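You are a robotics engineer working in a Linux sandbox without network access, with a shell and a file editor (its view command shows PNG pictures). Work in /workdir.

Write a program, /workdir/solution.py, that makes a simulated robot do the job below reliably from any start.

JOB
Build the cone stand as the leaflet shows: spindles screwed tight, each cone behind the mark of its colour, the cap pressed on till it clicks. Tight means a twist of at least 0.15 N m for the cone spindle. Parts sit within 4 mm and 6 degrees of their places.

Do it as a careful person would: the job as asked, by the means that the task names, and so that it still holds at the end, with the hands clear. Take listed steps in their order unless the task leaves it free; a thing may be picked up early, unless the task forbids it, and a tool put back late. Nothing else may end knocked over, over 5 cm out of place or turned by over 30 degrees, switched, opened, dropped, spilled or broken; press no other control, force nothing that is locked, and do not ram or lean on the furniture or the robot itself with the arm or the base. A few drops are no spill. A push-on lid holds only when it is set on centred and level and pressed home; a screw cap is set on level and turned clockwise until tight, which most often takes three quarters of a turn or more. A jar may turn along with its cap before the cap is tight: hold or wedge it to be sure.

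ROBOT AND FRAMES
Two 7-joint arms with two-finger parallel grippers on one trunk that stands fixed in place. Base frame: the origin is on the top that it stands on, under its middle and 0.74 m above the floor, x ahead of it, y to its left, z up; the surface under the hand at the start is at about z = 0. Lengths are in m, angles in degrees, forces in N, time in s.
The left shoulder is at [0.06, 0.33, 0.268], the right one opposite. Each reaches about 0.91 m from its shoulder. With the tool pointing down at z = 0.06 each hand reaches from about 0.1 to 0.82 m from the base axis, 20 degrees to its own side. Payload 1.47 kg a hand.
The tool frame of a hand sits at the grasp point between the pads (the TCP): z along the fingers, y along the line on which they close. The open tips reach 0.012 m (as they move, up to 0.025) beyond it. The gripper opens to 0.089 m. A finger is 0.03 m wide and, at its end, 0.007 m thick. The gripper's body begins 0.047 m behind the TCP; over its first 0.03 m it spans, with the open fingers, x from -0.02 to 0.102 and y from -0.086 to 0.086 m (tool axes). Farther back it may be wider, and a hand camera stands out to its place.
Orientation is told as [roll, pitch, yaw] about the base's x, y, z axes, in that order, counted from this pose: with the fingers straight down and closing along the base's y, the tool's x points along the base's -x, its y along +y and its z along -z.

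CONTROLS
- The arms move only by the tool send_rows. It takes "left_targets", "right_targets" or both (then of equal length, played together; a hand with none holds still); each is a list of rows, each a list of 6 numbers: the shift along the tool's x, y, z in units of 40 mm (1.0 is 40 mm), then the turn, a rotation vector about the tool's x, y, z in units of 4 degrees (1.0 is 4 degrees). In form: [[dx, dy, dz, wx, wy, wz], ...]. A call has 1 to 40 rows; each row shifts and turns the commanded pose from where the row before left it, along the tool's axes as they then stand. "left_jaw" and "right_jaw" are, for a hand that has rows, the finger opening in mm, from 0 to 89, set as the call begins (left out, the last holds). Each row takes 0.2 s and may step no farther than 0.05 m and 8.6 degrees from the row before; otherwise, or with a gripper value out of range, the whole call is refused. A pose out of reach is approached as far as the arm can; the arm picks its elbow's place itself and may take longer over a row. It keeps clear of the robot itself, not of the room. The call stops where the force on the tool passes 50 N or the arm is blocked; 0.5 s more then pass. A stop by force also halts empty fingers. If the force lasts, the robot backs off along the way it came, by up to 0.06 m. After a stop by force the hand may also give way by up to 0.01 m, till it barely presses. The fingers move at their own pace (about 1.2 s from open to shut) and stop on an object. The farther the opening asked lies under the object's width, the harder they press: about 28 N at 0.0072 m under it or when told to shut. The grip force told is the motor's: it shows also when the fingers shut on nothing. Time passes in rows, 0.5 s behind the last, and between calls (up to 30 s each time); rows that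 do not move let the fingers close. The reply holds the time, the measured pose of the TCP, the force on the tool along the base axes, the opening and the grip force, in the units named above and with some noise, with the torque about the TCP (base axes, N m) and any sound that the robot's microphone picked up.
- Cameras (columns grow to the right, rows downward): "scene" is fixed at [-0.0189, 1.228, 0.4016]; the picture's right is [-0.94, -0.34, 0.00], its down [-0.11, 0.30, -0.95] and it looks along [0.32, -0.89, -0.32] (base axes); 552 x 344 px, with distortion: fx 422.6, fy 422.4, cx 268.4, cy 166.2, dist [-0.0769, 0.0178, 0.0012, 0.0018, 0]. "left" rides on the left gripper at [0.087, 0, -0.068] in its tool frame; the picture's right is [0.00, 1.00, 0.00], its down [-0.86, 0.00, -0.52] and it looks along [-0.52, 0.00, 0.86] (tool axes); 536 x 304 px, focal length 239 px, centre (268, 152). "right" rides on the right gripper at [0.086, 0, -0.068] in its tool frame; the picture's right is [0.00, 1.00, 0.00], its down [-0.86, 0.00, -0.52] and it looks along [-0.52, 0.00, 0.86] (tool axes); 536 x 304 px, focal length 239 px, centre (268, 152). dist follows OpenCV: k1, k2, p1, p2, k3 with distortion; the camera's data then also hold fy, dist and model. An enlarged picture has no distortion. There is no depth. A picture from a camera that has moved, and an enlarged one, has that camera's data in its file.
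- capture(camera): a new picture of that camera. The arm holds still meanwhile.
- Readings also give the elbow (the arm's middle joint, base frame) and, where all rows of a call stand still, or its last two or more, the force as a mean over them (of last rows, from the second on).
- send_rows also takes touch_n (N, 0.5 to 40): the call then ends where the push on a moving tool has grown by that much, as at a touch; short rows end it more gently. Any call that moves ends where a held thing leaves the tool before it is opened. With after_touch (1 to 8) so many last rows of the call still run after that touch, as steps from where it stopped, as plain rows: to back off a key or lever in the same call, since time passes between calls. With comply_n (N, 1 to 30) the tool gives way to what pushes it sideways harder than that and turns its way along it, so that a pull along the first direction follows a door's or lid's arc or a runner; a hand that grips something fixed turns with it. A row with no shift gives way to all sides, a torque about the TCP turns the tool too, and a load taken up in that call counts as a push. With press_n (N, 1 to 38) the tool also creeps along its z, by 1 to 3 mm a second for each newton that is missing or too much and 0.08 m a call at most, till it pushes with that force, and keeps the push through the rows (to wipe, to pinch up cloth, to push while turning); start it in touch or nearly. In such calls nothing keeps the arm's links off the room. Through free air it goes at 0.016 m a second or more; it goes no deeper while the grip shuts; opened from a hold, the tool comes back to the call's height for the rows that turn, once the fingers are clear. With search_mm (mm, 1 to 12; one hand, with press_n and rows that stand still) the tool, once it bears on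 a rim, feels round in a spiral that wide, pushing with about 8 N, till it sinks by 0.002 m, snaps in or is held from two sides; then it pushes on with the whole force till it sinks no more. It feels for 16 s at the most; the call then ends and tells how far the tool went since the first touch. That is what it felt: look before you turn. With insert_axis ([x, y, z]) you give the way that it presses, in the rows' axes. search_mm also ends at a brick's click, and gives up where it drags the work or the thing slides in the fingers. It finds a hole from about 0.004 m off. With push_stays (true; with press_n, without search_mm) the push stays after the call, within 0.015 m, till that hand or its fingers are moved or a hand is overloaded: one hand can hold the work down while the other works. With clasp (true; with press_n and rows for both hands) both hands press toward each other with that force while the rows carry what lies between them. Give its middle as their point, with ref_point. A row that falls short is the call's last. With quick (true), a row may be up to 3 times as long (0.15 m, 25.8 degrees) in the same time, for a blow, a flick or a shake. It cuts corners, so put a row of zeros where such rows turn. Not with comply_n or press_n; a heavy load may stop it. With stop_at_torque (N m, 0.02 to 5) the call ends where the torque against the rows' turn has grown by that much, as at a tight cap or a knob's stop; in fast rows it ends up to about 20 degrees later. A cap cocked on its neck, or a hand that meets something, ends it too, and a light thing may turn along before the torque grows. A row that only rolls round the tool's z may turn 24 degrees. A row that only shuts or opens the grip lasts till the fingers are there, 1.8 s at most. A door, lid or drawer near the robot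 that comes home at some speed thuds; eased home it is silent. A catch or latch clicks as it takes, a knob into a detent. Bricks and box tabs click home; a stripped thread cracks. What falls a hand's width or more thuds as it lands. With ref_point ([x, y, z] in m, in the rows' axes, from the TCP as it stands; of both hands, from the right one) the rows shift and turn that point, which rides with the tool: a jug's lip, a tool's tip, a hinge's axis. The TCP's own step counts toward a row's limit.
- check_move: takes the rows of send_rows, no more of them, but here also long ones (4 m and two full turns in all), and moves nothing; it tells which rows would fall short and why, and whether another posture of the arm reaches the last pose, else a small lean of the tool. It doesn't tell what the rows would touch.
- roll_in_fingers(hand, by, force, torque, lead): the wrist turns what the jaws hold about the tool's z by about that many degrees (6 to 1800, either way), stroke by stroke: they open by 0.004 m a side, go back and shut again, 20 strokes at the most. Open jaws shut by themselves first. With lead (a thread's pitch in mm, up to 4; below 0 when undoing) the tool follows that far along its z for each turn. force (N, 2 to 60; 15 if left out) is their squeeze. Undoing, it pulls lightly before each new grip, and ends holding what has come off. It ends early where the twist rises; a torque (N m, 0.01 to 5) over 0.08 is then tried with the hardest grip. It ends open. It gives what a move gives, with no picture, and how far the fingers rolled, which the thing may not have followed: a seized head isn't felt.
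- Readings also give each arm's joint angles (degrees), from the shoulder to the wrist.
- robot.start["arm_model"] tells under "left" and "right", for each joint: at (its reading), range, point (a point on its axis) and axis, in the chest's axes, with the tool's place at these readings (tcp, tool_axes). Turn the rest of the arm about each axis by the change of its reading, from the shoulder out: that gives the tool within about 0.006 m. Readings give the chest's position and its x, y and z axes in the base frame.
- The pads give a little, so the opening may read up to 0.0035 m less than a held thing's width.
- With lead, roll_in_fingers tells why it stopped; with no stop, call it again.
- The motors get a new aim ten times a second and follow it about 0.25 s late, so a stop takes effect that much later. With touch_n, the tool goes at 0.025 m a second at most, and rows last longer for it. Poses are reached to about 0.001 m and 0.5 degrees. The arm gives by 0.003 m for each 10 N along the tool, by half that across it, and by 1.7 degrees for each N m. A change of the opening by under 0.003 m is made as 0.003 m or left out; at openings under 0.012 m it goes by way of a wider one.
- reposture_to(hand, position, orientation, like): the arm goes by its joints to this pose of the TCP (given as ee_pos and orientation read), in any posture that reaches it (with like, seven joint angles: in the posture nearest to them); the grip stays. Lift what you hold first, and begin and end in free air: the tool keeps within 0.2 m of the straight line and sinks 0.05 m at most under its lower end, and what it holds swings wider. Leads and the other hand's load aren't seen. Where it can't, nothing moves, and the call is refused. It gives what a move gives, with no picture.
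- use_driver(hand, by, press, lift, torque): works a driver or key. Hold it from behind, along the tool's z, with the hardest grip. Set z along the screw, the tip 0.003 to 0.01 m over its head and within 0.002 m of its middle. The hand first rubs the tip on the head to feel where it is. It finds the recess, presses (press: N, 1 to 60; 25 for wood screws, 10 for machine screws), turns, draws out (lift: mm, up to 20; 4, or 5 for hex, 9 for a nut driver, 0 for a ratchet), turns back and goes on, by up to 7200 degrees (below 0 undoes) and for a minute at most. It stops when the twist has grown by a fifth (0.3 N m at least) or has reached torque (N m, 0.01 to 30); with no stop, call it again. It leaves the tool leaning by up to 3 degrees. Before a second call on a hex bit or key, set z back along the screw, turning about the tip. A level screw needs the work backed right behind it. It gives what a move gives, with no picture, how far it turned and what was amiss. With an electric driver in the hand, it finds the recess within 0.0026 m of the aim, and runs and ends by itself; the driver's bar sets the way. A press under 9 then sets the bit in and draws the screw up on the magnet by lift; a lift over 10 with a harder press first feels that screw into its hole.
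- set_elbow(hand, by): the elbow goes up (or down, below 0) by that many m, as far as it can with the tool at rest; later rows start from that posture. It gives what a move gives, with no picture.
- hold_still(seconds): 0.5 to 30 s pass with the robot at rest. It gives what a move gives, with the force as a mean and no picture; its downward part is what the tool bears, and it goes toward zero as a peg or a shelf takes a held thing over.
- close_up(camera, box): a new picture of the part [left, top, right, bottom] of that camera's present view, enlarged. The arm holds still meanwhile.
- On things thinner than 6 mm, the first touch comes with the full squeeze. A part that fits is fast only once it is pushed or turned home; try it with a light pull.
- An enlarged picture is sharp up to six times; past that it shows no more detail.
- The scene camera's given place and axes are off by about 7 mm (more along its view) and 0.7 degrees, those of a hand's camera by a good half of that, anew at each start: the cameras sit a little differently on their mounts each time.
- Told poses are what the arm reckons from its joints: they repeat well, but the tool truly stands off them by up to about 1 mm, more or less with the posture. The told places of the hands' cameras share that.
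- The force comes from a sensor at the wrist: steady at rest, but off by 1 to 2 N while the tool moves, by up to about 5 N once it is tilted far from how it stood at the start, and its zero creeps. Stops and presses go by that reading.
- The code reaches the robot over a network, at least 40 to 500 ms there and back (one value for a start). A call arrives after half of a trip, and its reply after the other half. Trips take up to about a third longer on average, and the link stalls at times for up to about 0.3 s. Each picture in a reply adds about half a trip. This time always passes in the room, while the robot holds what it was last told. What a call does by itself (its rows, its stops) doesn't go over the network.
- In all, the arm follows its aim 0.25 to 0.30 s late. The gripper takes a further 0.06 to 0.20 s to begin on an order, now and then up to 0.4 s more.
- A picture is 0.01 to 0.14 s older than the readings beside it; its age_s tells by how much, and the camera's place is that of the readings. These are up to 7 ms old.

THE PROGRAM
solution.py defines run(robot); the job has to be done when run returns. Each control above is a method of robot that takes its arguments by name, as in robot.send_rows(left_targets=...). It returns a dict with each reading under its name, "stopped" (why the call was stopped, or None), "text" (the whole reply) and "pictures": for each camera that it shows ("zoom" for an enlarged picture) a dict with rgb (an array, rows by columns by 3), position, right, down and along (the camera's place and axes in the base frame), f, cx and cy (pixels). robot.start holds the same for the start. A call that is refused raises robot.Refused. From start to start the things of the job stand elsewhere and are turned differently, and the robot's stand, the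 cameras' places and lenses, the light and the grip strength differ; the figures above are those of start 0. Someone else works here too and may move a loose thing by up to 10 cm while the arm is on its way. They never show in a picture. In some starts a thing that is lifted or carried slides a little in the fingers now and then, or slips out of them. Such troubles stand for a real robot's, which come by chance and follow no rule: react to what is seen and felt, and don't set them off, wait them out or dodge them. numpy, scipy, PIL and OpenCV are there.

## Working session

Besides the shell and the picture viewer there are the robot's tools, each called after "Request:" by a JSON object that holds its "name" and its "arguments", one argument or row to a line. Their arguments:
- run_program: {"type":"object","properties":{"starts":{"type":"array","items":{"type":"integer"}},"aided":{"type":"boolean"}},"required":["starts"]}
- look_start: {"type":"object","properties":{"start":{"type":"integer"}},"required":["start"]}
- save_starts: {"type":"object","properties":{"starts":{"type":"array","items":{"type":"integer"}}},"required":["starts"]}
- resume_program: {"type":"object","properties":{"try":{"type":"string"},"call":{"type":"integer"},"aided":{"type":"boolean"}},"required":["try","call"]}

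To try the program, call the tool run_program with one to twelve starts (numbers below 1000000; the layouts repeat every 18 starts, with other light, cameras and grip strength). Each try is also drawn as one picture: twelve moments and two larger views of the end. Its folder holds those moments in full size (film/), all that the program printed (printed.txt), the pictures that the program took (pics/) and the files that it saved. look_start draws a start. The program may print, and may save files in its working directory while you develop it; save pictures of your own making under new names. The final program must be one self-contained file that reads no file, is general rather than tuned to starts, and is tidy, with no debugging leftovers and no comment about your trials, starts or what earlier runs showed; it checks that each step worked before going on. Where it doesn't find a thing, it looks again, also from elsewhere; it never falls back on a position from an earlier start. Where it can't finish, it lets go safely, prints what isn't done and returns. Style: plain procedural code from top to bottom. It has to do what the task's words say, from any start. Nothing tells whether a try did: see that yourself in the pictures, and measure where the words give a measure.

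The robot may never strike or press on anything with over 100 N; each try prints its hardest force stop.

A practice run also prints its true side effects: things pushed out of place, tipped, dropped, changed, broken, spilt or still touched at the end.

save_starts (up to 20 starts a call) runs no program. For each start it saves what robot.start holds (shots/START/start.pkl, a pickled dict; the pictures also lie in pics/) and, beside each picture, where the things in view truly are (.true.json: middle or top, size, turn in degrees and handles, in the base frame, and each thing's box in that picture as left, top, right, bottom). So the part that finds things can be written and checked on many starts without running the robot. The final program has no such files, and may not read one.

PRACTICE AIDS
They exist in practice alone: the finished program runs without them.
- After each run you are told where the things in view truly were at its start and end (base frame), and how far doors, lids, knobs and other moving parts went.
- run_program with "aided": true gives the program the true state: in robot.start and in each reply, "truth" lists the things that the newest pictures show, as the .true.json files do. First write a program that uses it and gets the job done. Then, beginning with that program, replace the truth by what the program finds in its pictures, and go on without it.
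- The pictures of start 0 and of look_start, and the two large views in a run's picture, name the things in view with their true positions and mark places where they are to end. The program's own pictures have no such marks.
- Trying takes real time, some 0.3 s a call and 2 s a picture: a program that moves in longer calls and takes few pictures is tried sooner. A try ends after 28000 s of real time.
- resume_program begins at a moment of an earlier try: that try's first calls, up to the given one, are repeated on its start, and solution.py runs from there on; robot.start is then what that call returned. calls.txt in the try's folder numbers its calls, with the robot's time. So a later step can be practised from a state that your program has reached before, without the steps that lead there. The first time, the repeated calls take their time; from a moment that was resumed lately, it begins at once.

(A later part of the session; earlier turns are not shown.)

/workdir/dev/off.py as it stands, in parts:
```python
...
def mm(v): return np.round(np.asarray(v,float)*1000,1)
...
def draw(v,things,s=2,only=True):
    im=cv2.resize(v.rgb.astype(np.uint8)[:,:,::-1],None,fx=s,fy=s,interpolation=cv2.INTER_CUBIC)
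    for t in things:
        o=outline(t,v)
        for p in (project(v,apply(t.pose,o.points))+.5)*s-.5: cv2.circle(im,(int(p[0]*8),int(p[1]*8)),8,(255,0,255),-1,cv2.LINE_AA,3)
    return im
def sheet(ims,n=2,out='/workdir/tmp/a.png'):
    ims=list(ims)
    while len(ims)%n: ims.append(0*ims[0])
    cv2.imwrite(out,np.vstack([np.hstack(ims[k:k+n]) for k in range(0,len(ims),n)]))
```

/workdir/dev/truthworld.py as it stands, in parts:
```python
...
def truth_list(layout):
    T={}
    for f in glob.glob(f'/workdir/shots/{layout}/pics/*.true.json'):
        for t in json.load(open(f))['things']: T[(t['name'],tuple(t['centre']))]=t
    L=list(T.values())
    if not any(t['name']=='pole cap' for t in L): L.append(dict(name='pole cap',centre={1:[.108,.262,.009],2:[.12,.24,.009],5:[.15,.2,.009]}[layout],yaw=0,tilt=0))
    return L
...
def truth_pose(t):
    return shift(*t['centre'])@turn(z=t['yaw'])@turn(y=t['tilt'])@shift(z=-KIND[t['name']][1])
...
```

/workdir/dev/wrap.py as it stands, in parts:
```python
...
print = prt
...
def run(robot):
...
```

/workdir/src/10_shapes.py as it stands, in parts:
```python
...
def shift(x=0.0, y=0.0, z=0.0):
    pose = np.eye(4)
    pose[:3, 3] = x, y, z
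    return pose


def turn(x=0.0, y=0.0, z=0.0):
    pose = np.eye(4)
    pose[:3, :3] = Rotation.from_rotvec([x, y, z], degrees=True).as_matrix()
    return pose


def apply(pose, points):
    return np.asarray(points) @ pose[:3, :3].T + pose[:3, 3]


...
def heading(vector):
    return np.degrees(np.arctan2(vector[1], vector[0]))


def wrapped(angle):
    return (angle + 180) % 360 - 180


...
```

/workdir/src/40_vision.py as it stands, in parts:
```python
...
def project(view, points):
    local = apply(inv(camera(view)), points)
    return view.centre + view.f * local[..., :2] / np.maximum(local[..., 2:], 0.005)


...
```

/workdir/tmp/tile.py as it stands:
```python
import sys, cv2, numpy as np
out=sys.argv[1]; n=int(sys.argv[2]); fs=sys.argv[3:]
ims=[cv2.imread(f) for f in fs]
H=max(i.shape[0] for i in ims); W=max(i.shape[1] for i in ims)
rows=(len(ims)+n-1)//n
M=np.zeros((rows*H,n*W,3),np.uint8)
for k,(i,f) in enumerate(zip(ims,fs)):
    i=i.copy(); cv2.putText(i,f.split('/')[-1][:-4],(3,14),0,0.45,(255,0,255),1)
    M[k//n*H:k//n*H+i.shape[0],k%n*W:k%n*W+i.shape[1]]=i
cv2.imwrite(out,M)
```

```bash
cd /workdir && cat src/40_vision.py src/50_find.py src/60_plan.py
```

```text
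# ---------------------------------------------------------------- measuring in pictures

def mount_of(hand, picture):
    """The camera's told pose in the tool frame."""
    pose = shift(*picture["position"])
    pose[:3, :3] = Rotation.from_matrix(np.array([picture[k] for k in ("right", "down", "along")]).T).as_matrix()
    return inv(tcp(hand)) @ pose


def new_view(hand, picture):
    rgb = np.asarray(picture["rgb"], np.float32)
    return SimpleNamespace(hand=hand, tool=tcp(hand), f=picture["f"], rgb=rgb, size=np.array(rgb.shape[1::-1]),
                           centre=np.array([picture["cx"], picture["cy"]]) - 0.5,
                           smooth=cv2.GaussianBlur(rgb, (0, 0), 0.8),
                           robot=np.vstack([robot_balls(h) for h in HANDS]))


def blank_view(hand, tool):
    """What the whole picture would cover with the tool at this pose."""
    lens = state.lenses[hand]
    return SimpleNamespace(hand=hand, tool=tool, f=lens.f, size=lens.size, centre=lens.centre,
                           robot=moved_balls(tool, hand_balls(gap(hand))))


def camera(view):
    return view.tool @ state.mounts[view.hand]


def project(view, points):
    local = apply(inv(camera(view)), points)
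    return view.centre + view.f * local[..., :2] / np.maximum(local[..., 2:], 0.005)


def on_level(view, pixels, height):
    """Where the rays of these pixels meet a level plane."""
    pixels, eye = np.asarray(pixels, float), camera(view)
    rays = np.concatenate([(pixels - view.centre) / view.f, np.ones(pixels.shape[:-1] + (1,))], -1) @ eye[:3, :3].T
    return eye[:3, 3] + rays * (height - eye[2, 3]) / np.minimum(rays[..., 2:], -1e-3)


def inside(view, pixels, margin=4):
    return ((pixels > margin) & (pixels < view.size - 1 - margin)).all(-1)


def take(hand, points=None, margin=0.012):
    """A new picture: the whole one, or one enlarged round these points."""
    if points is None:
        return new_view(hand, act("capture", camera=hand)["pictures"][hand])
    whole = blank_view(hand, tcp(hand))
    pixels = np.clip(project(whole, points), 0, whole.size)
    border = margin * whole.f / norm(np.mean(points, 0) - camera(whole)[:3, 3])
    share = np.clip(((np.ptp(pixels, axis=0) + 2 * border) / whole.size).max(), 1 / 6, 1)
    corner = np.clip((pixels.min(0) + pixels.max(0) - share * whole.size) / 2, 0, (1 - share) * whole.size)
    box = np.r_[corner, corner + share * whole.size].round(2).tolist()
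    return new_view(hand, act("close_up", camera=hand, box=box)["pictures"]["zoom"])


def hidden(view, points, thing):
    """Which of these points of the thing lie behind the robot or behind a solid piece."""
    eye = camera(view)[:3, 3]
    lengths = norm(points - eye, axis=1)
    rays = (points - eye) / lengths[:, None]
    spheres = view.robot[norm(view.robot[:, :3] - eye, axis=1) > view.robot[:, 3] + 0.02]
    depth = np.clip(rays @ (spheres[:, :3] - eye).T, 0, lengths[:, None])
    squares = ((spheres[:, :3] - eye) ** 2).sum(1) - 2 * depth * (rays @ (spheres[:, :3] - eye).T) + depth ** 2
    covered = (squares < (spheres[:, 3] + 0.002) ** 2).any(1)
    others = [t for t in state.things if t is not thing and not t.lost] + fixtures()
    for owners, swell, short in (([thing], -0.0004, 0), (others, 0.0012, 0.004)):
        for planes, _, _ in solids(owners):
            start = planes[:, :3] @ eye + planes[:, 3] - swell
            slope = rays @ planes[:, :3].T + 1e-12
            crossing = -start / slope
            covered |= (np.where(slope < 0, crossing, 0).max(1)
                        < np.minimum(np.where(slope > 0, crossing, 9).min(1), lengths - short))
    return covered


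def outline(thing, view):
    """Points on the thing's outlines that the view shows, their outward normals and their tones."""
    found = [np.zeros((0, 8))]
    for part in thing.pieces:
        world = apply(thing.pose, part.points)
        if part.tone is None or apply(inv(camera(view)), world)[:, 2].min() < 0.01:
            continue
        pixels = project(view, world)
        ring = cv2.convexHull(pixels.astype(np.float32), returnPoints=False)[:, 0]
        ring = np.r_[ring, ring[0]]
        sides = np.diff(pixels[ring], axis=0)
        walked = np.r_[0, np.cumsum(norm(sides, axis=1) + 1e-6)]
        count = int(np.clip(walked[-1] / 5, 12, 90))
        at = (np.arange(count) + 0.5) * walked[-1] / count
        side = np.searchsorted(walked, at) - 1
        part_way = ((at - walked[side]) / np.diff(walked)[side])[:, None]
        points = (1 - part_way) * part.points[ring[side]] + part_way * part.points[ring[side + 1]]
        normals = sides[side, ::-1] * [1, -1] / np.diff(walked)[side, None]
        found.append(np.c_[points, normals, np.tile(part.tone, (count, 1))])
    found = np.vstack(found)
    world = apply(thing.pose, found[:, :3])
    shown = inside(view, project(view, world))
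    shown[shown] = ~hidden(view, world[shown], thing)
    return SimpleNamespace(points=found[shown, :3], normals=found[shown, 3:5], tones=found[shown, 5:],
                           share=shown.sum() / max(len(shown), 1))


def nudge(frame, amounts):
    """A small motion (shifts in m, turns in degrees) about the frame's origin and axes."""
    return frame @ shift(*amounts[:3]) @ turn(*amounts[3:]) @ inv(frame)


def slide(thing, view, frame, span):
    """Moves the thing, within the span, to where its outlines best lie on the picture's edges."""
    seen = outline(thing, view)
    if len(seen.points) < 8:
        return
    some = slice(None, None, len(seen.points) // 130 + 1)
    local = apply(inv(frame) @ thing.pose, seen.points[some])
    free = np.flatnonzero(span)
    steps = 33 if len(free) < 3 else 15
    units = np.zeros((steps ** len(free), 6))
    units[:, free] = list(itertools.product(np.linspace(-1, 1, steps), repeat=len(free)))
    trials = units * span
    pixels = project(view, apply(frame, local + trials[:, None, :3] + np.cross(np.radians(trials[:, None, 3:]), local)))
    x, y = np.moveaxis(np.clip(pixels.round().astype(int), 0, view.size - 1), -1, 0)
    blur = max(0.8, max(span[:3]) / steps * view.f / norm(middle(thing) - camera(view)[:3, 3]))
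    dy, dx = np.gradient(cv2.GaussianBlur(view.rgb, (0, 0), blur), axis=(0, 1))
    score = -0.03 * (units ** 2).sum(1) * len(local)
    for tone in np.unique(seen.tones[some], axis=0):
        own = (seen.tones[some] == tone).all(1)
        slope = np.stack([dx @ tone, dy @ tone], -1)
        slope /= norm(slope, axis=2, keepdims=True) + 5 / blur
        match = np.maximum(0, -(slope[y[:, own], x[:, own]] * seen.normals[some][own]).sum(2))
        score += (match ** 2 * inside(view, pixels[:, own], 0)).sum(1)
    thing.pose = nudge(frame, trials[score.argmax()]) @ thing.pose


def edges(thing, view, reach):
    """For each outline point, the plane through the camera that holds the nearest fitting edge."""
    seen = outline(thing, view)
    pixel = norm(middle(thing) - camera(view)[:3, 3]) / view.f
    result = SimpleNamespace(view=view, points=seen.points[:0], planes=seen.points[:0], pixel=pixel,
                             misses=np.zeros(0), shown=len(seen.points), share=seen.share)
    if len(seen.points) < 8:
        return result
    radius = int(np.clip(reach / pixel, 3, 30))
    offsets = np.arange(-radius - 1, radius + 2)
    pixels = project(view, apply(thing.pose, seen.points))
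    grid = (pixels[:, None] + offsets[:, None] * seen.normals[:, None]).astype(np.float32)
    values = cv2.remap(view.smooth, grid[..., 0], grid[..., 1], cv2.INTER_LINEAR, borderMode=cv2.BORDER_REPLICATE)
    values = (values * seen.tones[:, None]).sum(2)
    drop = (values[:, :-2] - values[:, 2:]) / 2
    peaks = drop[:, 1:-1] * (drop[:, 1:-1] >= drop[:, :-2]) * (drop[:, 1:-1] >= drop[:, 2:])
    best = (np.sqrt(np.maximum(peaks, 0)) * np.exp(-0.5 * (offsets[2:-2] / radius) ** 2)).argmax(1)
    before, peak, after = (drop[np.arange(len(best)), best + k] for k in range(3))
    misses = offsets[2:-2][best] + np.clip((before - after) / np.minimum(2 * (before + after) - 4 * peak, -1e-6), -1, 1)
    good = (peak > 2) & (peak >= before) & (peak >= after)
    spots = (pixels + misses[:, None] * seen.normals - view.centre) / view.f
    planes = np.c_[seen.normals, -(spots * seen.normals).sum(1)]
    result.points, result.misses = seen.points[good], misses[good]
    result.planes = (planes / norm(planes, axis=1, keepdims=True))[good]
    return result


def solve(thing, prior, sightings, frame, spread, tolerance, mount_spread=(0,) * 6, play=0):
    """Sets the thing's pose, and if asked the camera's mount, so that outlines lie on their edges.

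    The spreads say how far each may differ from what was known; `play` is the error of each told tool pose.
    """
    hand = sightings[0].view.hand
    mount = state.mounts[hand]
    units = np.tile([1, 1, 1, np.pi / 180, np.pi / 180, np.pi / 180], 2)
    spread = np.r_[spread, mount_spread]
    offset = inv(frame) @ thing.pose @ inv(prior) @ frame
    amounts = np.r_[offset[:3, 3], rotation_vector(offset), np.zeros(6)]
    for _ in range(6):
        normal, wanted = np.eye(12), -np.divide(amounts, spread, out=np.zeros(12), where=spread > 0)
        for sighting in sightings:
            to_camera = inv(camera(sighting.view)) @ frame
            local = apply(inv(frame) @ thing.pose, sighting.points)
            seen, planes = apply(to_camera, local), sighting.planes
            turned = planes @ to_camera[:3, :3]
            misses = (planes * seen).sum(1)
            slopes = np.c_[turned, np.cross(local, turned), -planes, -np.cross(seen, planes)] * units * spread
            noise = max(0.00015, sighting.pixel / 3)
            weights = 10 / (len(misses) + 10) / noise ** 2 / (1 + (misses / max(tolerance, noise)) ** 2)
            loose = planes.T * weights * play
            weighted = slopes.T * weights - (loose @ slopes).T @ np.linalg.solve(loose @ planes * play + np.eye(3), loose)
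            normal += weighted @ slopes
            wanted -= weighted @ misses
        amounts += np.linalg.solve(normal, wanted) * spread
        thing.pose = nudge(frame, amounts[:6]) @ prior
        state.mounts[hand] = mount @ shift(*amounts[6:9]) @ turn(*amounts[9:])


def match(thing, view, frame, spread, span=None):
    """Fits the thing to the view. The result's `support` is the share of its outline that lies on edges."""
    prior = thing.pose
    if span is not None:
        slide(thing, view, frame, np.array(span, float))
    for reach in (0.003, 0.0015, 0.0008):
        solve(thing, prior, [edges(thing, view, reach)], frame, spread, reach / 4)
    sighting = edges(thing, view, 0.002)
    close = np.abs(sighting.misses) < max(1, 0.0005 / sighting.pixel)
    sighting.support = close.sum() / max(sighting.shown, 20)
    return sighting


# ---------------------------------------------------------------- finding things

def home(hand, azimuth=0, radius=0.30):
    """A high pose from which the hand's camera looks down on its side of the table."""
    outward = azimuth if hand == "left" else -azimuth
    return (shift(*state.arms[hand].shoulder[:2], 0.40) @ turn(z=outward) @ shift(x=radius)
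            @ turn(z=180) @ DOWN @ turn(y=15))


def look_from(hand, pose):
    travel(hand, pose)
    return take(hand)


def viewpoint(hand, point, distance, swing, off_axis=18):
    """The upright tool pose that has the point before its camera, turned by `swing` from facing the arm."""
    yaw = heading(point - state.arms[hand].shoulder) + 180 + swing
    ray = distance * np.array([-np.sin(np.radians(off_axis)), 0, np.cos(np.radians(off_axis))])
    return shift(*point) @ turn(z=yaw) @ DOWN @ shift(*-(state.mounts[hand][:3, 3] + ray))


def is_free(hand, pose):
    angles = posture(hand, pose)
    return (angles is not None and awkwardness(angles) < 3
            and path_clearance(hand, angles, line_of(pose, raised(pose, 0.15), 0.03)) > 0.025)


def resting_spread(thing):
    """How a thing that rests on the table may differ from its pose: shifts, then turns."""
    if thing.kind.endswith("pole") and lean(thing.pose) < 10:
        return np.array([0.003, 0.003, 0, 0.7, 0.7, 3])
    is_round = thing.kind in GRIPS and GRIPS[thing.kind].spin < 90 and not 30 < lean(thing.pose) < 150
    return np.array([0.01, 0.01, 0, 0, 0, 0 if is_round else 8])


def match_resting(thing, view, span=0.012):
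    spread = resting_spread(thing)
    frame = shift(*middle(thing)[:2])
    return match(thing, view, frame, spread, [span, span, 0, 0, 0, spread[5] if spread[5] > 3 else 0])


def features(thing):
    return apply(thing.pose, np.vstack([part.points for part in thing.pieces if part.tone]))


def calibrate(hand, thing, views):
    """Looks at a still thing from several sides and finds its pose together with the camera's true mount."""
    sightings, prior, told = [], thing.pose, state.mounts[hand]
    for distance, swing, off_axis in views:
        pose = viewpoint(hand, middle(thing), distance, swing, off_axis)
        if not is_free(hand, pose):
            continue
        travel(hand, pose)
        view = take(hand, features(thing), 0.02)
        before = thing.pose
        sighting = match(thing, view, shift(*middle(thing)), [0.01, 0.01, 0.01, 0.5, 0.5, 3], [0.014, 0.014, 0, 0, 0, 0])
        thing.pose = before
        if sighting.support > 0.45:
            close = np.abs(sighting.misses) < 1.5
            sighting.points, sighting.planes = sighting.points[close], sighting.planes[close]
            sightings.append(sighting)
            state.mounts[hand] = told
            solve(thing, prior, sightings, shift(*middle(thing)), resting_spread(thing), 0.02,
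                  [0.002, 0.002, 0.005, 0.3, 0.3, 0.3], 0.0003)
    if len(sightings) < 3:
        raise Failed("the %s could not be measured" % thing.kind)


# ---------------------------------------------------------------- choosing grasps

def grip(width, upright, lying=(), spin=20, slant=45):
    """A thing's width, and the heights along its axis at which it is taken when upright and when lying."""
    return SimpleNamespace(width=width / 1000, upright=np.array(upright) / 1000, lying=np.array(lying) / 1000,
                           spin=spin, slant=slant)


GRIPS = {"dish": grip(24, [10], slant=25),
         "spindle": grip(22, [73], [45, 62, 28, 10]),
         "red cone": grip(52, [132], [95, 120, 70]),
         "yellow cone": grip(52, [132], [95, 120, 70]),
         "lower pole": grip(16, [124], [100, 75, 125], spin=90),
         "upper pole": grip(16, [120], [95, 70, 120], spin=90),
         "bar": grip(24, [13], spin=180, slant=25),
         "cap": grip(25, [13], [9])}
TILTS = (0, 10, 20, 30, 45, 55, 65, 75, 90, 105, 120)
BACK_OFF = 0.085


def padded_hand(opening):
    spheres = hand_balls(opening)
    spheres[spheres[:, 3] > 0.01, 3] += 0.004
    return spheres


def hand_room(pose, opening, width, room, own):
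    """The least room round the hand at a grasp or a release, and on its ways there and away."""
    opened, back = padded_hand(opening), pose @ shift(z=-BACK_OFF)
    least = min(clearance(moved_balls(pose, opened), room + own), clearance(moved_balls(pose, hand_balls(width)), room))
    for way, obstacles in ((line_of(pose, back), room + own), (line_of(back, raised(back, 0.2), 0.02), room),
                           (line_of(pose, raised(pose, 0.2)), room)):
        if least > 0:
            least = min(least, clearance(moved_balls(way, opened), obstacles))
    return least


def stance(hand, pose, hover, things):
    """How awkward the arm is at the pose, and its joint angles at the hover before it; None if it cannot."""
    found = postures(hand, pose)
    if not len(found):
        return None
    cost = awkwardness(found) + np.abs(found[:, 6]) / 200
    body = moved_balls(pose, HAND_BODY[HAND_BODY[:, 2] > -0.16])
    room = things + solids([TABLE, MAST, state.arms[other(hand)].column])
    for k in np.argsort(cost)[:24:3]:
        links = arm_balls(hand, found[k])
        if clearance(links, room) < 0.015 or ball_clearance(body, links[:7]) < 0.005:
            continue
        angles = posture(hand, hover, found[k])
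        if angles is not None and np.abs(angles - found[k]).max() < 60:
            return SimpleNamespace(cost=cost[k], angles=angles)
    return None


def surroundings(thing):
    """The other things, the same with the robot's fixed parts, and all of that with the table."""
    things = solids([t for t in standing_things() if t is not thing])
    return things, things + solids(fixtures()), things + solids(fixtures() + [TABLE])


def crowding(pose, opening, others):
    return 3 * max(0, 1 - clearance(moved_balls(pose, padded_hand(opening)), others) / 0.012)


def pickups(thing):
    """Every way to take hold of the thing where it is, the best first."""
    spec, lying = GRIPS[thing.kind], lean(thing.pose) > 30
    things, others, room = surroundings(thing)
    own, found = solids([thing]), []
    for (rank, height), spin, tilt in itertools.product(enumerate(spec.lying if lying else spec.upright),
                                                        range(0, 360, spec.spin), {*TILTS, *np.negative(TILTS)}):
        frame = shift(z=height) @ turn(z=spin) @ DOWN @ turn(y=tilt)
        world = thing.pose @ frame
        slant, roll = lean(world @ DOWN), np.degrees(np.arcsin(abs(world[2, 1])))
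        if slant > spec.slant + 6 * lying + 0.5 or roll > 25:
            continue
        for margin, depth in itertools.product((0.008, 0.004), (0.011, 0.008, 0.0055, 0.003, 0.001, -0.001)):
            if lying and depth * abs(np.sin(np.radians(tilt))) + 0.012 * abs(np.cos(np.radians(tilt))) < 0.0028:
                continue
            grasp, opening = frame @ shift(z=depth - finger_tip(spec.width)), spec.width + 2 * margin
            pose = thing.pose @ grasp
            if hand_room(pose, opening, spec.width, room, own) < 0.0012:
                continue
            cost = (slant / 30 + roll / 10 + rank * 0.4 + (margin < 0.008) + crowding(pose, opening, others)
                    + sum(1 for tried in thing.refused if np.allclose(tried, pose, atol=0.2)) * 3)
            for hand in HANDS:
                arm = stance(hand, pose, pose @ shift(z=-BACK_OFF), things)
                if arm:
                    found.append(SimpleNamespace(hand=hand, grasp=grasp, opening=opening, tilt=tilt, angles=arm.angles,
                                                 cost=cost + arm.cost + 6 * (hand != state.main)))
            break
    return sorted(found, key=lambda pickup: pickup.cost)


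def best_transfer(thing, choices, goals, rise):
    """The best of the pickups with which the thing can be set down at one of the goal poses, or None."""
    things, others, room = surroundings(thing)
    width, best, known = GRIPS[thing.kind].width, None, {}
    for pickup, goal in itertools.product(choices, goals):
        if best and pickup.cost >= best.cost:
            break
        pose = goal @ pickup.grasp
        key = (pickup.hand, pickup.opening, *(pose[:3].ravel() * 2000).round())
        if key not in known:
            known[key] = None
            if lean(pose @ DOWN) < 70 and hand_room(pose, pickup.opening, width, room, []) > 0.0012:
                known[key] = stance(pickup.hand, pose, raised(pose, rise), things)
        if known[key]:
            cost = pickup.cost + known[key].cost + crowding(pose, pickup.opening, others) + lean(pose @ DOWN) / 60
            if not best or cost < best.cost:
                best = SimpleNamespace(pickup=pickup, goal=goal, rise=rise, angles=known[key].angles, cost=cost)
    return best


def open_spots(thing):
    """Bare places on the table among the kit's parts, those with most room and in easy reach first."""
    low, high = state.area.min_bound, state.area.max_bound
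    spots = np.mgrid[low[0]:high[0]:0.02, low[1]:high[1]:0.02].reshape(2, -1).T
    spots = spots[(spots @ state.area.equations[:, :2].T + state.area.equations[:, 2] < 0).all(1)]
    others = surroundings(thing)[1]
    room = np.array([min(clearance(np.array([[*spot, 0.01, 0]]), others, 0.12) + 0.04,
                         clearance(np.array([[*spot, 0.15, 0]]), others, 0.16)) for spot in spots])
    radius = norm(spots - state.arms[state.main].shoulder[:2], axis=1)
    cost = -room / 0.03 + np.maximum(np.abs(radius - 0.37) - 0.07, 0) / 0.03 + norm(spots - middle(thing)[:2], axis=1) / 0.2
    chosen = []
    for k in np.argsort(cost):
        if room[k] > 0.08 and all(norm(spots[k] - spot) > 0.07 for spot in chosen):
            chosen.append(spots[k])
    return chosen[:6]


def plan_detour(thing, choices):
    """A transfer to an open place from which the thing is easier to take: upright if it can be, else as it lies."""
    spots = open_spots(thing)
    as_it_lies = shift(*-middle(thing)[:2]) @ thing.pose
    for attitude in [np.eye(4), as_it_lies][:1 + (lean(thing.pose) > 30)]:
        plans = []
        for rank, spot in enumerate(spots):
            goals = [shift(*spot) @ turn(z=yaw) @ attitude for yaw in range(0, 360, 20)]
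            plan = best_transfer(thing, choices[:40], goals, 0.03)
            if plan:
                plans.append((plan.cost + 0.5 * rank, rank, plan))
            if len(plans) == 2:
                break
        if plans:
            return min(plans)[2]
    return None
```

```bash
cd /workdir && cat dev/build.sh dev/wrap.py dev/x1.py dev/x2.py dev/truthworld.py dev/off.py
```

```text
#!/bin/bash
# usage: build.sh final | build.sh dev [extra files...]   (RESUME=path for a resumed run)
cd /workdir
if [ "$1" = final ]; then cat src/*.py > solution.py
else shift; { cat src/*.py; echo "RESUME = '$RESUME'"; cat "$@" /dev/null; cat dev/wrap.py; cat dev/post.py 2>/dev/null; } > solution.py; fi
python3 -c "import ast;ast.parse(open('/workdir/solution.py').read())" && wc -l solution.py


# ======================= development wrapper (not part of the final program) =======================
import os, pickle, time, traceback, json, glob, copy, sys
np.set_printoptions(precision=4, suppress=True, linewidth=220)
DEV = SimpleNamespace(calls=0, views=[], truth=None, log=None, t0=time.time(), shots=0)
def say(*a):
    DEV.log.write(' '.join(str(x) for x in a) + '\n'); DEV.log.flush()
def mm(v): return np.round(np.asarray(v, float) * 1000, 1)
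def prt(*a):
    say('PRINT', *a); sys.stdout.write(' '.join(str(x) for x in a) + '\n')
print = prt
_act = act
def act(control, **k):
    DEV.calls += 1
    hand = k.get('hand') or k.get('camera') or ('left' if 'left_targets' in k else 'right' if 'right_targets' in k else getattr(state, 'main', 'left'))
    short = {a: (len(b) if a.endswith('targets') else np.round(b, 3).tolist() if a != 'like' else np.round(b).astype(int).tolist()) for a, b in k.items() if a not in ('hand', 'camera', 'box', 'position', 'orientation')}
    try: r = _act(control, **k)
    except state.robot.Refused as e:
        say(f'#{DEV.calls} {control} {short} REFUSED {e}'); raise
    if r.get('truth') is not None: DEV.truth = r['truth']
    extra = ' | '.join(l for l in r['text'].split('\n') if l.strip() and not l.startswith(('time_s', 'left_', 'right_', 'chest', 'left joints', 'right joints', 'truth')))
    if 'left_ee_pos' in r:
        say(f"#{DEV.calls} t{r['time_s']:.0f} {control[:6]} {hand[0]} {str(short).replace(hand + '_', '').replace(chr(39), '')} p{mm(r[hand + '_ee_pos'])} F{r[hand + '_contact_force']} M{r[hand + '_moment']} g{r[hand + '_finger_gap'] * 1e3:.1f}", ('q' + str(joints(hand).round().astype(int))) if control == 'reposture_to' else '', 'STOP ' + r['stopped'] if r['stopped'] else '', extra[:400])
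    elif control == 'check_move' and 'every row' not in extra: say(f'#{DEV.calls} check', extra[:400])
    return r
_new_view = new_view
def new_view(hand, picture):
    v = _new_view(hand, picture); v.n = len(DEV.views)
    DEV.views.append(v.n)
    pickle.dump(dict(hand=hand, tool=v.tool, f=v.f, rgb=np.asarray(picture['rgb']), centre=v.centre, robot=v.robot, mount=state.mounts[hand], call=DEV.calls,
                     truth=DEV.truth, things=[(t.kind, t.pose, t.lost, t.placed) for t in state.things], gap=gap(hand), load=state.loads[hand] and (state.loads[hand].thing.kind, state.loads[hand].grasp)), open(f'v{v.n:03d}.pkl', 'wb'))
    return v
def overlay(thing, view, sighting, text):
    im = np.ascontiguousarray(view.rgb.astype(np.uint8)[:, :, ::-1])
    o = outline(thing, view)
    for p in project(view, apply(thing.pose, o.points)): cv2.circle(im, (int(p[0] * 8), int(p[1] * 8)), 8, (255, 0, 255), -1, cv2.LINE_AA, 3)
    close = np.abs(sighting.misses) < max(1, 0.0005 / sighting.pixel)
    for p in project(view, apply(thing.pose, sighting.points[close])): cv2.circle(im, (int(p[0] * 8), int(p[1] * 8)), 8, (0, 255, 0), -1, cv2.LINE_AA, 3)
    cv2.putText(im, text, (3, 14), 0, .45, (0, 0, 0), 3); cv2.putText(im, text, (3, 14), 0, .45, (255, 255, 255), 1)
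    cv2.imwrite(f'o{DEV.shots:03d}.jpg', im); DEV.shots += 1
_match = match
def match(thing, view, frame, spread, span=None):
    before = thing.pose
    s = _match(thing, view, frame, spread, span)
    if view.f > 250 or state.loads[view.hand]:
        d = inv(frame) @ thing.pose @ inv(before) @ frame
        say(f'   match o{DEV.shots} v{view.n} {thing.kind} sup {s.support:.2f} n {s.shown} share {s.share:.2f} d {mm(d[:3, 3])} {rotation_vector(d).round(1)} at {mm(thing.pose[:3, 3])}')
        overlay(thing, view, s, f'o{DEV.shots} v{view.n} {thing.kind} {s.support:.2f}')
    return s
def checkpoint(tag):
    keep = {k: v for k, v in vars(state).items() if k not in ('robot', 'reading')}
    pickle.dump((keep, DEV.calls), open(f'c{DEV.calls:03d}.pkl', 'wb'))
    say(f'CHECKPOINT {DEV.calls} {tag} real {time.time() - DEV.t0:.0f}')
def layout_of(start):
    return int(np.argmin([norm(np.r_[d['left_ee_pos'], d['right_ee_pos']] - np.r_[start['left_ee_pos'], start['right_ee_pos']]) for d in (pickle.load(open(f'/workdir/shots/{s}/start.pkl', 'rb')) for s in range(18))]))
def restore(robot):
    keep, DEV.calls = pickle.load(open(RESUME, 'rb'))
    vars(state).update(keep); state.robot = robot; state.reading = robot.start
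    for t in state.things: t.pieces = SHAPES[t.kind]
    if 'left_ee_pos' not in robot.start: act('hold_still', seconds=0.5)
_run = run
def run(robot):
    DEV.log = open('log.txt', 'w')
    try:
        if RESUME:
            restore(robot); resumed()
        else: _run(robot)
    except Exception:
        say(traceback.format_exc()); sys.stdout.write(traceback.format_exc())
    finally:
        say('END real', round(time.time() - DEV.t0), 'calls', DEV.calls, 'views', len(DEV.views))

def begin(robot):
    vars(state).clear()
    state.robot, state.reading, state.things, state.loads = robot, robot.start, [], dict.fromkeys(HANDS)
    state.arms = {h: straight_arm(robot.start["arm_model"][h], robot.start["chest position"]) for h in HANDS}
    state.mounts = {h: mount_of(h, robot.start["pictures"][h]) for h in HANDS}
    state.lenses = {h: new_view(h, robot.start["pictures"][h]) for h in HANDS}

def pick(thing, pickup):
    hand=pickup.hand
    travel(hand, thing.pose @ pickup.grasp @ shift(z=-BACK_OFF), pickup.angles)
    set_jaw(hand,pickup.opening)
    take(hand)
    s=match_resting(thing, take(hand, features(thing)))
    pose=thing.pose@pickup.grasp
    say('can',can_move(hand,pose))
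    move_freely(hand,pose@shift(z=-.06))
    move_freely(hand,pose,touch_n=6,step=.01)
    d=inv(pose)@tcp(hand);say('  arrive err',mm(d[:3,3]),rotation_vector(d).round(2))
    send(hand,[STILL],jaw=0)
    d=inv(pose)@tcp(hand);say('  closed err',mm(d[:3,3]),rotation_vector(d).round(2))
    state.loads[hand]=SimpleNamespace(thing=thing,grasp=inv(thing.pose)@tcp(hand),width=gap(hand))
    move_freely(hand,raised(tcp(hand),.035),step=.01)

def in_hand(hand):
    load=state.loads[hand];thing=load.thing
    frame=tcp(hand)@shift(z=finger_tip(gap(hand))-.006)
    s=match(thing,take(hand,features(thing),.008),frame,[.002,.0003,.002,1.5,3,1.5],[.006,0,.006,0,8,0])
    load.grasp=inv(thing.pose)@tcp(hand)

def bring(thing,plan,rise):
    hand=plan.pickup.hand;load=state.loads[hand]
    travel(hand,raised(plan.goal@load.grasp,plan.rise),plan.angles)
    in_hand(hand)
    goal=raised(plan.goal@load.grasp,rise)
    for k in range(2):
        move(hand,goal,step=.02);d=inv(goal)@tcp(hand);say('  hover err',mm(d[:3,3]),rotation_vector(d).round(2))

def probe(hand,depth,step,limit):
    thing=state.loads[hand].thing
    act('hold_still',seconds=.5);f0=force(hand)
    for k in range(int(round(depth/step))):
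        send(hand,rows_along([tcp(hand),raised(tcp(hand),-step)]))
        say('     bottom',mm(thing.pose[:3,3]),'dF',(force(hand)-f0).round(1))
        if (force(hand)-f0)[2]>limit:break

def release(hand,opening,back=BACK_OFF):
    state.loads[hand]=None
    send(hand,[STILL],jaw=opening)
    move_freely(hand,tcp(hand)@shift(z=-back),step=.02)

def transfer(thing,goal,sy,rise):
    ch=[c for c in pickups(thing) if c.hand==state.main and (thing.kind!='spindle' or c.tilt==0)]
    p=best_transfer(thing,ch,[goal@turn(z=a) for a in range(0,360,sy)],rise)
    say('plan',thing.kind,'tilt',p.pickup.tilt,'cost',p.cost)
    pick(thing,p.pickup)
    return p

def start_up(robot):
    begin(robot)
    for h in HANDS: move_freely(h,raised(tcp(h),0.40-tcp(h)[2,3]))
    travel('right',home('right',50))
    for az in (0,50,-50): look_from('left',home('left',az))
    state.things=truth_things(layout_of(robot.start));state.main='left'
    state.base=[t for t in state.things if t.kind=='base'][0]
    state.area=ConvexHull([middle(t)[:2] for t in state.things if t.kind in GRIPS])
    told=state.mounts['left']
    calibrate('left',state.base,[(.33,0,15),(.30,80,25),(.30,-80,25),(.2,-50,15),(.2,0,25),(.2,50,15)])
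    d=inv(told)@state.mounts['left'];say('mount',mm(d[:3,3]),rotation_vector(d).round(2),'base',mm(state.base.pose[:3,3]),rotation_vector(state.base.pose))
    checkpoint('calibrated')
def run(robot):
    begin(robot)
    for h in HANDS: move_freely(h,raised(tcp(h),0.40-tcp(h)[2,3]))
    s=layout_of(robot.start);h='right' if s in (8,10) else 'left'
    travel(other(h),home(other(h),50))
    for az in (0,50,-50): look_from(h,home(h,az))
    if s in(8,10):
        travel(h,home(h,50))
        for az in (0,-50): look_from('left',home('left',az))
import json, glob, pickle
def truth_list(layout):
    T={}
    for f in glob.glob(f'/workdir/shots/{layout}/pics/*.true.json'):
        for t in json.load(open(f))['things']: T[(t['name'],tuple(t['centre']))]=t
    L=list(T.values())
    if not any(t['name']=='pole cap' for t in L): L.append(dict(name='pole cap',centre={1:[.108,.262,.009],2:[.12,.24,.009],5:[.15,.2,.009]}[layout],yaw=0,tilt=0))
    return L
KIND={'cone dish':('dish',.007),'thread cone':('cone',.084),'lower pole':('lower pole',.075),'upper pole':('upper pole',.082),'thread guide bar':('bar',.008),'cone spindle':('spindle',.0475),'cone stand base':('base',.026),'pole cap':('cap',.009)}
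def truth_pose(t):
    return shift(*t['centre'])@turn(z=t['yaw'])@turn(y=t['tilt'])@shift(z=-KIND[t['name']][1])
def truth_things(layout):
    L=truth_list(layout);out=[]
    base=[truth_pose(t) for t in L if t['name']=='cone stand base'][0]
    for t in L:
        if t['name'] in KIND:
            k=KIND[t['name']][0]
            if k=='cone':
                xs=sorted(apply(inv(base),u['centre'])[0] for u in L if u['name']==t['name'])
                k='red cone' if apply(inv(base),t['centre'])[0]<sum(xs)/2 else 'yellow cone'
            out.append(new_thing(k,truth_pose(t)))
        if t['name']=='leaflet' and 'leaflet' in SHAPES:
            out.append(new_thing('leaflet',shift(*t['centre'][:2])@turn(z=t['yaw'])))
    out.append(new_thing('rack',base@shift(.17,.16)))
    return out
import sys,time,pickle,json,glob,os,numpy as np
exec(''.join(open(f).read() for f in sorted(glob.glob('/workdir/src/*.py'))+['/workdir/dev/truthworld.py']))
np.set_printoptions(precision=3,suppress=True,linewidth=200)
def mm(v): return np.round(np.asarray(v,float)*1000,1)
_st=pickle.load(open('/workdir/shots/0/start.pkl','rb'))
state.reading=_st;state.arms={h:straight_arm(_st['arm_model'][h],_st['chest position']) for h in HANDS};state.loads=dict.fromkeys(HANDS);state.mounts={};state.things=[]
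def load(run,n,world=True):
    d=pickle.load(open(f'{glob.glob(f"/workdir/runs/{run:03d}_*")[0]}/v{n:03d}.pkl','rb'))
    rgb=d['rgb'].astype(np.float32)
    v=SimpleNamespace(hand=d['hand'],tool=d['tool'],f=d['f'],rgb=rgb,size=np.array(rgb.shape[1::-1]),centre=d['centre'],smooth=cv2.GaussianBlur(rgb,(0,0),.8),robot=d['robot'],d=d,n=n)
    if world:
        state.mounts[v.hand]=d['mount'];state.things=[]
        for k,p,lost,placed in d['things']:
            t=new_thing(k,p);t.lost,t.placed=lost,placed;state.things.append(t)
    return v
def load7(n):
    c=pickle.load(open('/workdir/runs/007_start1/log.pkl','rb'))[n];h=c['cam'];state.reading=c['reading'];state.things=[]
    m=shift(.0866,0,-.0683)@turn(y=-31.15)@turn(z=90)
    state.mounts[h]=m@shift(-.0022,-.00125,-.0067)@turn(-.18,0,-.1)
    return new_view(h,c)
def draw(v,things,s=2,only=True):
    im=cv2.resize(v.rgb.astype(np.uint8)[:,:,::-1],None,fx=s,fy=s,interpolation=cv2.INTER_CUBIC)
    for t in things:
        o=outline(t,v)
        for p in (project(v,apply(t.pose,o.points))+.5)*s-.5: cv2.circle(im,(int(p[0]*8),int(p[1]*8)),8,(255,0,255),-1,cv2.LINE_AA,3)
    return im
def sheet(ims,n=2,out='/workdir/tmp/a.png'):
    ims=list(ims)
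    while len(ims)%n: ims.append(0*ims[0])
    cv2.imwrite(out,np.vstack([np.hstack(ims[k:k+n]) for k in range(0,len(ims),n)]))
```

```bash
cd /workdir && ls start0/pics shots/0 shots/0/pics && ls runs && cat runs/012_start28/log.txt | head -30 && python3 tmp/tile.py tmp/a.png 2 shots/10/pics/000_scene.png shots/10/pics/000_left.png shots/10/pics/000_right.png start0/pics/000_scene.png
```

```text
shots/0:
pics
start.pkl

shots/0/pics:
000_left.json
000_left.png
000_left.true.json
000_right.json
000_right.png
000_right.true.json
000_scene.json
000_scene.png
000_scene.true.json

start0/pics:
000_left.json
000_left.png
000_right.json
000_right.png
000_scene.json
000_scene.png
002_start10
003_start10
004_start0
005_start0
006_start1
007_start1
008_start1
009_start0
010_start0
011_start0
012_start19
012_start21
012_start23
012_start25
012_start26
012_start27
012_start28
012_start29
012_start31
012_start32
012_start34
012_start35
#1 t1 send_r l {targets: 2} p[462.7  17.1 398.9] F[0.2, 0.1, -0.3] M[-0.01, 0.04, 0.02] g88.8   
#2 t2 send_r r {targets: 3} p[ 368.6 -279.2  401. ] F[0.0, 0.0, 0.0] M[0.02, -0.01, 0.0] g88.8   
#3 t5 repost l {like: [-50, -45, 0, 130, 0, 80, 0]} p[476.4 291.  427. ] F[-0.6, -2.0, -0.6] M[0.14, 0.0, -0.18] g88.8 q[ -4 -14  10 101  -2  87 -82] STOP stopped (left hand): the force on the tool passed its limit at 50 N (the readings are from after the stop); the commanded pose is now the measured one stops so far: 1, the hardest at 50 N | stopped (left hand): the force on the tool passed its limit at 50 N (the readings are from after the stop); the commanded pose is now the measured one
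Traceback (most recent call last):
  File "solution.py", line 1094, in run
    else: _run(robot)
          ~~~~^^^^^^^
  File "solution.py", line 1022, in run
    travel(other(h),home(other(h),50))
    ~~~~~~^^^^^^^^^^^^^^^^^^^^^^^^^^^^
  File "solution.py", line 493, in travel
    raise Failed("the %s arm was stopped on its way (%s)" % (hand, reply["stopped"]))
<run_path>.Failed: the left arm was stopped on its way (stopped (left hand): the force on the tool passed its limit at 50 N (the readings are from after the stop); the commanded pose is now the measured one)

END real 6 calls 3 views 2
```

View /workdir/tmp/a.png

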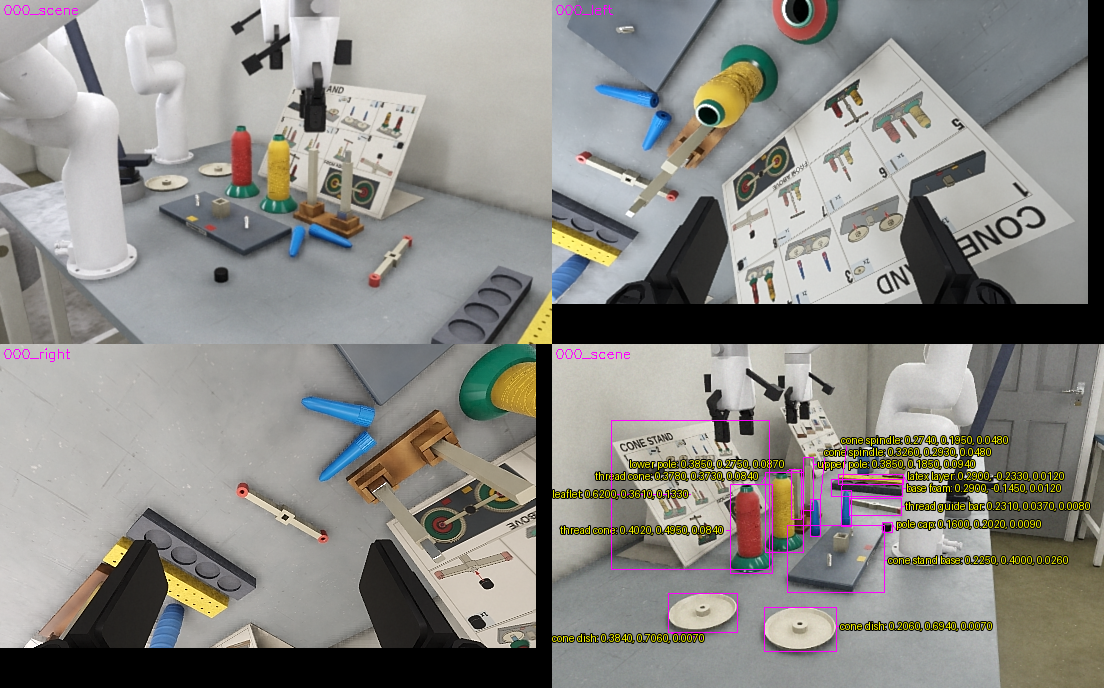

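```bash
cd /workdir && python3 - <<'E'
import re
s=open('dev/off.py').read()
s=s.replace('''def load(run,n,world=True):
    d=pickle.load(open(f'{glob.glob(f"/workdir/runs/{run:03d}_*")[0]}/v{n:03d}.pkl','rb'))''','''def rundir(run):
    return f'/workdir/runs/{run[0]:03d}_start{run[1]}' if isinstance(run,tuple) else glob.glob(f"/workdir/runs/{run:03d}_*")[0]
def load(run,n,world=True):
    d=pickle.load(open(f'{rundir(run)}/v{n:03d}.pkl','rb'))''')
open('dev/off.py','w').write(s)
E
cat > tmp/s1.py <<'E'
exec(open('/workdir/dev/off.py').read())
ims=[]
for s in eval(sys.argv[1]):
    for n in (3,2,4):
        v=load((12,s),n); im=draw(v,[],1); cv2.putText(im,f'{s} v{n}',(3,14),0,.5,(255,0,255),1); ims.append(im)
sheet(ims,3)
E
python3 tmp/s1.py "[19,23,26,31]"
python3 - <<'E'
exec(open('/workdir/dev/off.py').read())
for s in range(18):
    d=pickle.load(open(f'/workdir/shots/{s}/start.pkl','rb'))
    L=truth_list(s); b=[truth_pose(t) for t in L if t['name']=='cone stand base'][0]
    lf=[(mm(apply(inv(b),t['centre'])[:2]).round(),round(wrapped(t['yaw']-heading(b[:,0])))) for t in L if t['name']=='leaflet']
    print(s,d['left_ee_pos'],d['right_ee_pos'],d['left_orientation'][2],lf)
E
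```

```text
0 [0.4367, 0.469, 0.2805] [0.4564, 0.0761, 0.269] 0.0 [(array([ 39., 395.]), 1)]
1 [0.1865, 0.7104, 0.3239] [0.4885, 0.0402, 0.2684] 0.0 [(array([ 42., 366.]), -3)]
2 [0.1862, 0.7104, 0.3251] [0.4611, 0.0408, 0.2622] 0.1 []
3 [0.4174, 0.5131, 0.301] [0.4623, 0.0261, 0.3305] 0.0 [(array([-26., 374.]), 9)]
4 [0.3334, 0.5021, 0.3569] [0.4621, 0.0278, 0.2639] 0.0 [(array([  2., 362.]), -3)]
5 [0.3736, 0.5357, 0.3572] [0.3847, 0.071, 0.3368] 0.0 [(array([ 29., 374.]), -9)]
6 [0.3549, 0.5336, 0.3335] [0.3912, 0.0263, 0.3545] 0.0 [(array([ 25., 382.]), 5)]
7 [0.1863, 0.7099, 0.2607] [0.3901, 0.0332, 0.3291] 0.0 []
8 [0.3877, -0.0542, 0.3294] [0.069, -0.7303, 0.2715] -0.1 [(array([-30., 378.]), -5)]
9 [0.4039, 0.4973, 0.3008] [0.4573, 0.0698, 0.2686] 0.1 [(array([ -3., 379.]), -3)]
10 [0.3884, 0.0454, 0.3295] [0.4383, -0.3672, 0.2792] 0.0 [(array([ 42., 360.]), -3)]
11 [0.3725, 0.5179, 0.3313] [0.463, 0.0112, 0.3503] 0.0 [(array([ 11., 361.]), -1)]
12 [0.4, 0.5008, 0.3291] [0.4927, 0.0346, 0.3022] 0.0 [(array([-32., 382.]), -6)]
13 [0.3594, 0.5031, 0.3574] [0.3841, 0.076, 0.3487] 0.0 [(array([ 33., 388.]), -5)]
14 [0.3453, 0.5071, 0.3533] [0.3842, 0.0768, 0.3009] 0.1 [(array([ 13., 393.]), -2)]
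15 [0.3585, 0.4574, 0.3495] [0.387, 0.0615, 0.3538] -0.1 [(array([ 44., 350.]), 6)]
16 [0.3747, 0.5195, 0.3566] [0.4582, 0.064, 0.2714] 0.0 [(array([  8., 361.]), -5)]
17 [0.3825, 0.4996, 0.3572] [0.4614, 0.0391, 0.2641] 0.0 [(array([ 40., 385.]), 1)]
```

View /workdir/tmp/a.png

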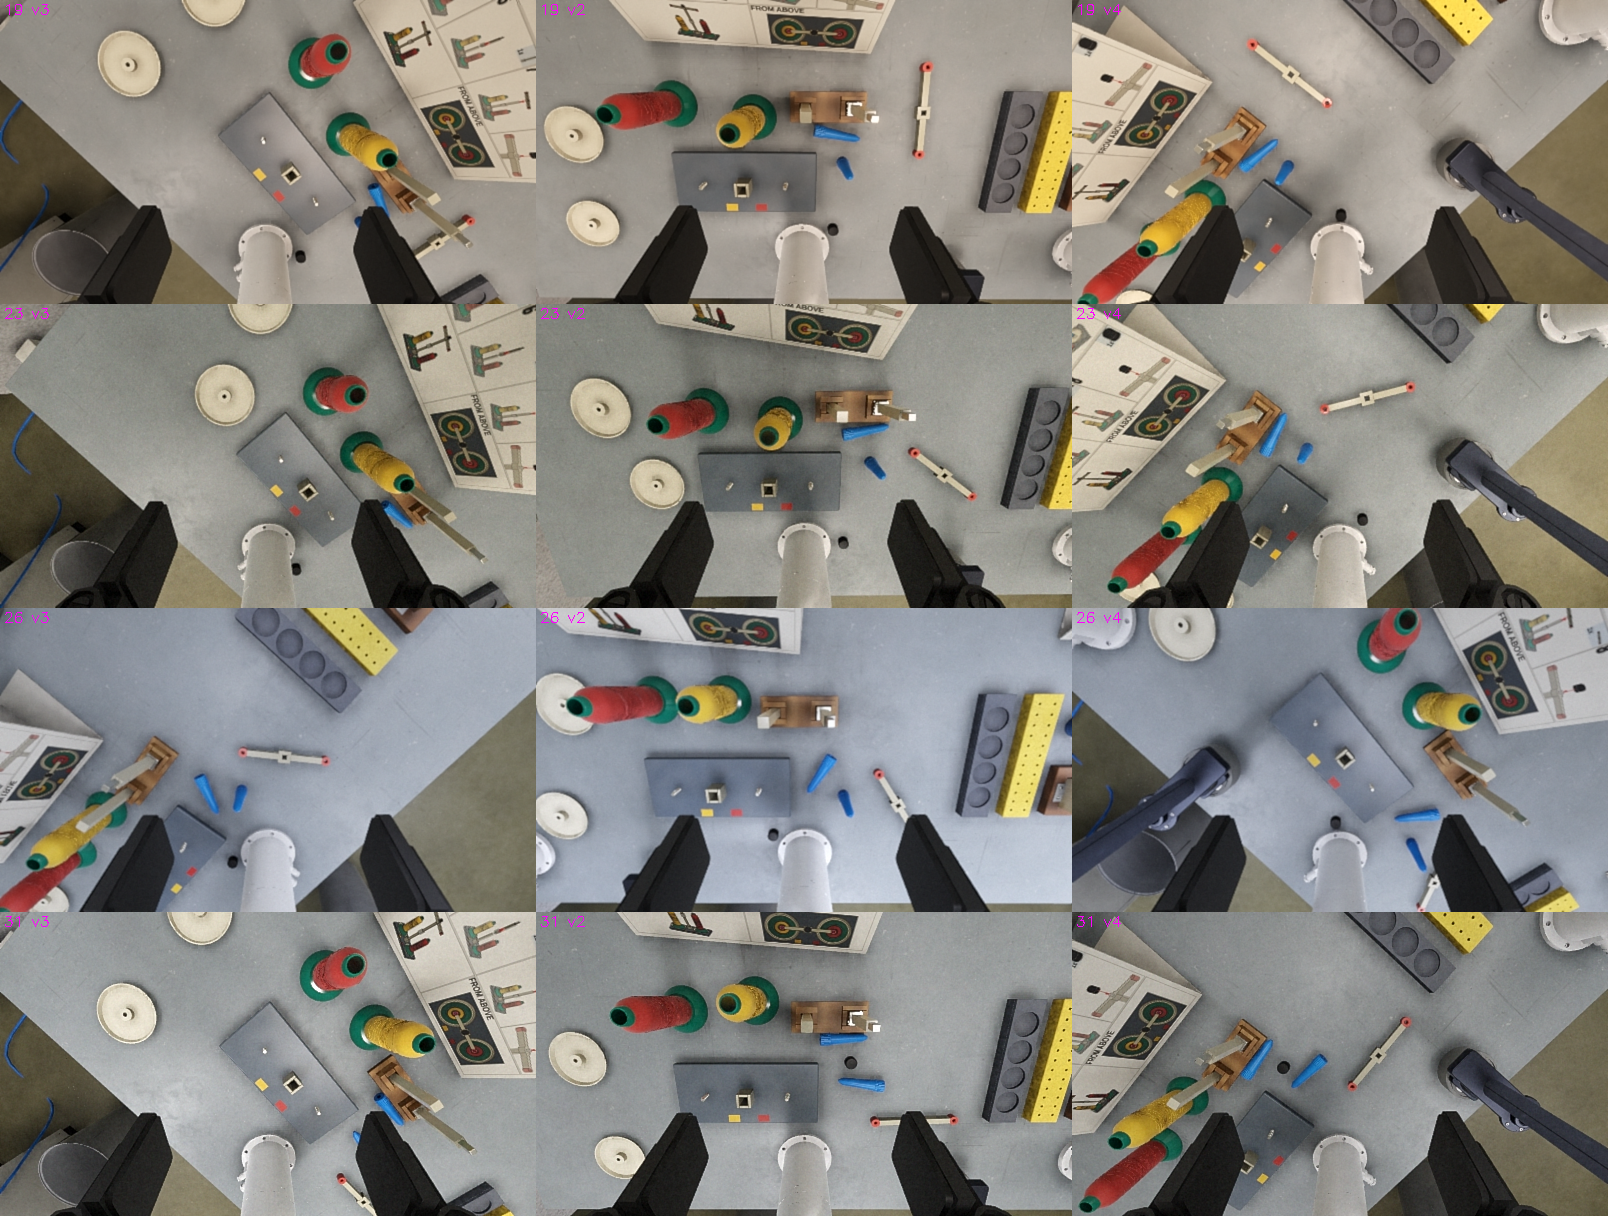

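```bash
cd /workdir && cat > tmp/s2.py <<'E'
exec(open('/workdir/dev/off.py').read())
ims=[]
for s,n in ((23,3),(31,3),(26,4),(21,3)):
    v=load((12,s),n); L=truth_list(s%18)
    t=[t for t in L if t['name']=='leaflet'][0]; print(t)
    P=shift(*t['centre'][:2])@turn(z=t['yaw'])@shift(y=-.0965)@turn(x=-27)
    X,Z=np.meshgrid(np.arange(-230,230,.5)/1000,np.arange(150,-20,-.5)/1000)
    px=project(v,apply(P,np.stack([X,0*X,Z],-1))).astype(np.float32)
    im=cv2.remap(v.rgb[:,:,::-1].astype(np.uint8),px[...,0],px[...,1],cv2.INTER_CUBIC)
    for x in range(-200,201,50): cv2.line(im,(int((x+230)*2),330),(int((x+230)*2),340),(255,0,255));cv2.putText(im,str(x),(int((x+230)*2),328),0,.35,(255,0,255))
    for z in range(0,150,25): cv2.line(im,(0,int((150-z)*2)),(920,int((150-z)*2)),(255,0,255),1) if z in(0,) else cv2.putText(im,'-'+str(z),(0,int((150-z)*2)+4),0,.35,(255,0,255))
    ims.append(im)
sheet(ims,2)
E
python3 tmp/s2.py
```

```text
{'name': 'leaflet', 'centre': [0.599, 0.371, 0.133], 'size': [0.42, 0.193, 0.265], 'yaw': -99.0, 'tilt': 0, 'foot_top_z': [0.0, 0.265], 'box': [0, 123, 297, 304]}
{'name': 'leaflet', 'centre': [0.613, 0.417, 0.133], 'size': [0.42, 0.193, 0.265], 'yaw': -95.0, 'tilt': 0, 'foot_top_z': [0.0, 0.265], 'box': [64, 140, 351, 304]}
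{'name': 'leaflet', 'centre': [0.603, -0.12, 0.133], 'size': [0.42, 0.193, 0.265], 'yaw': -95.0, 'tilt': 0, 'foot_top_z': [0.0, 0.265], 'box': [50, 127, 369, 304]}
{'name': 'leaflet', 'centre': [0.599, 0.476, 0.133], 'size': [0.42, 0.193, 0.265], 'yaw': -81.0, 'tilt': 0, 'foot_top_z': [0.0, 0.265], 'box': [87, 108, 408, 304]}
```

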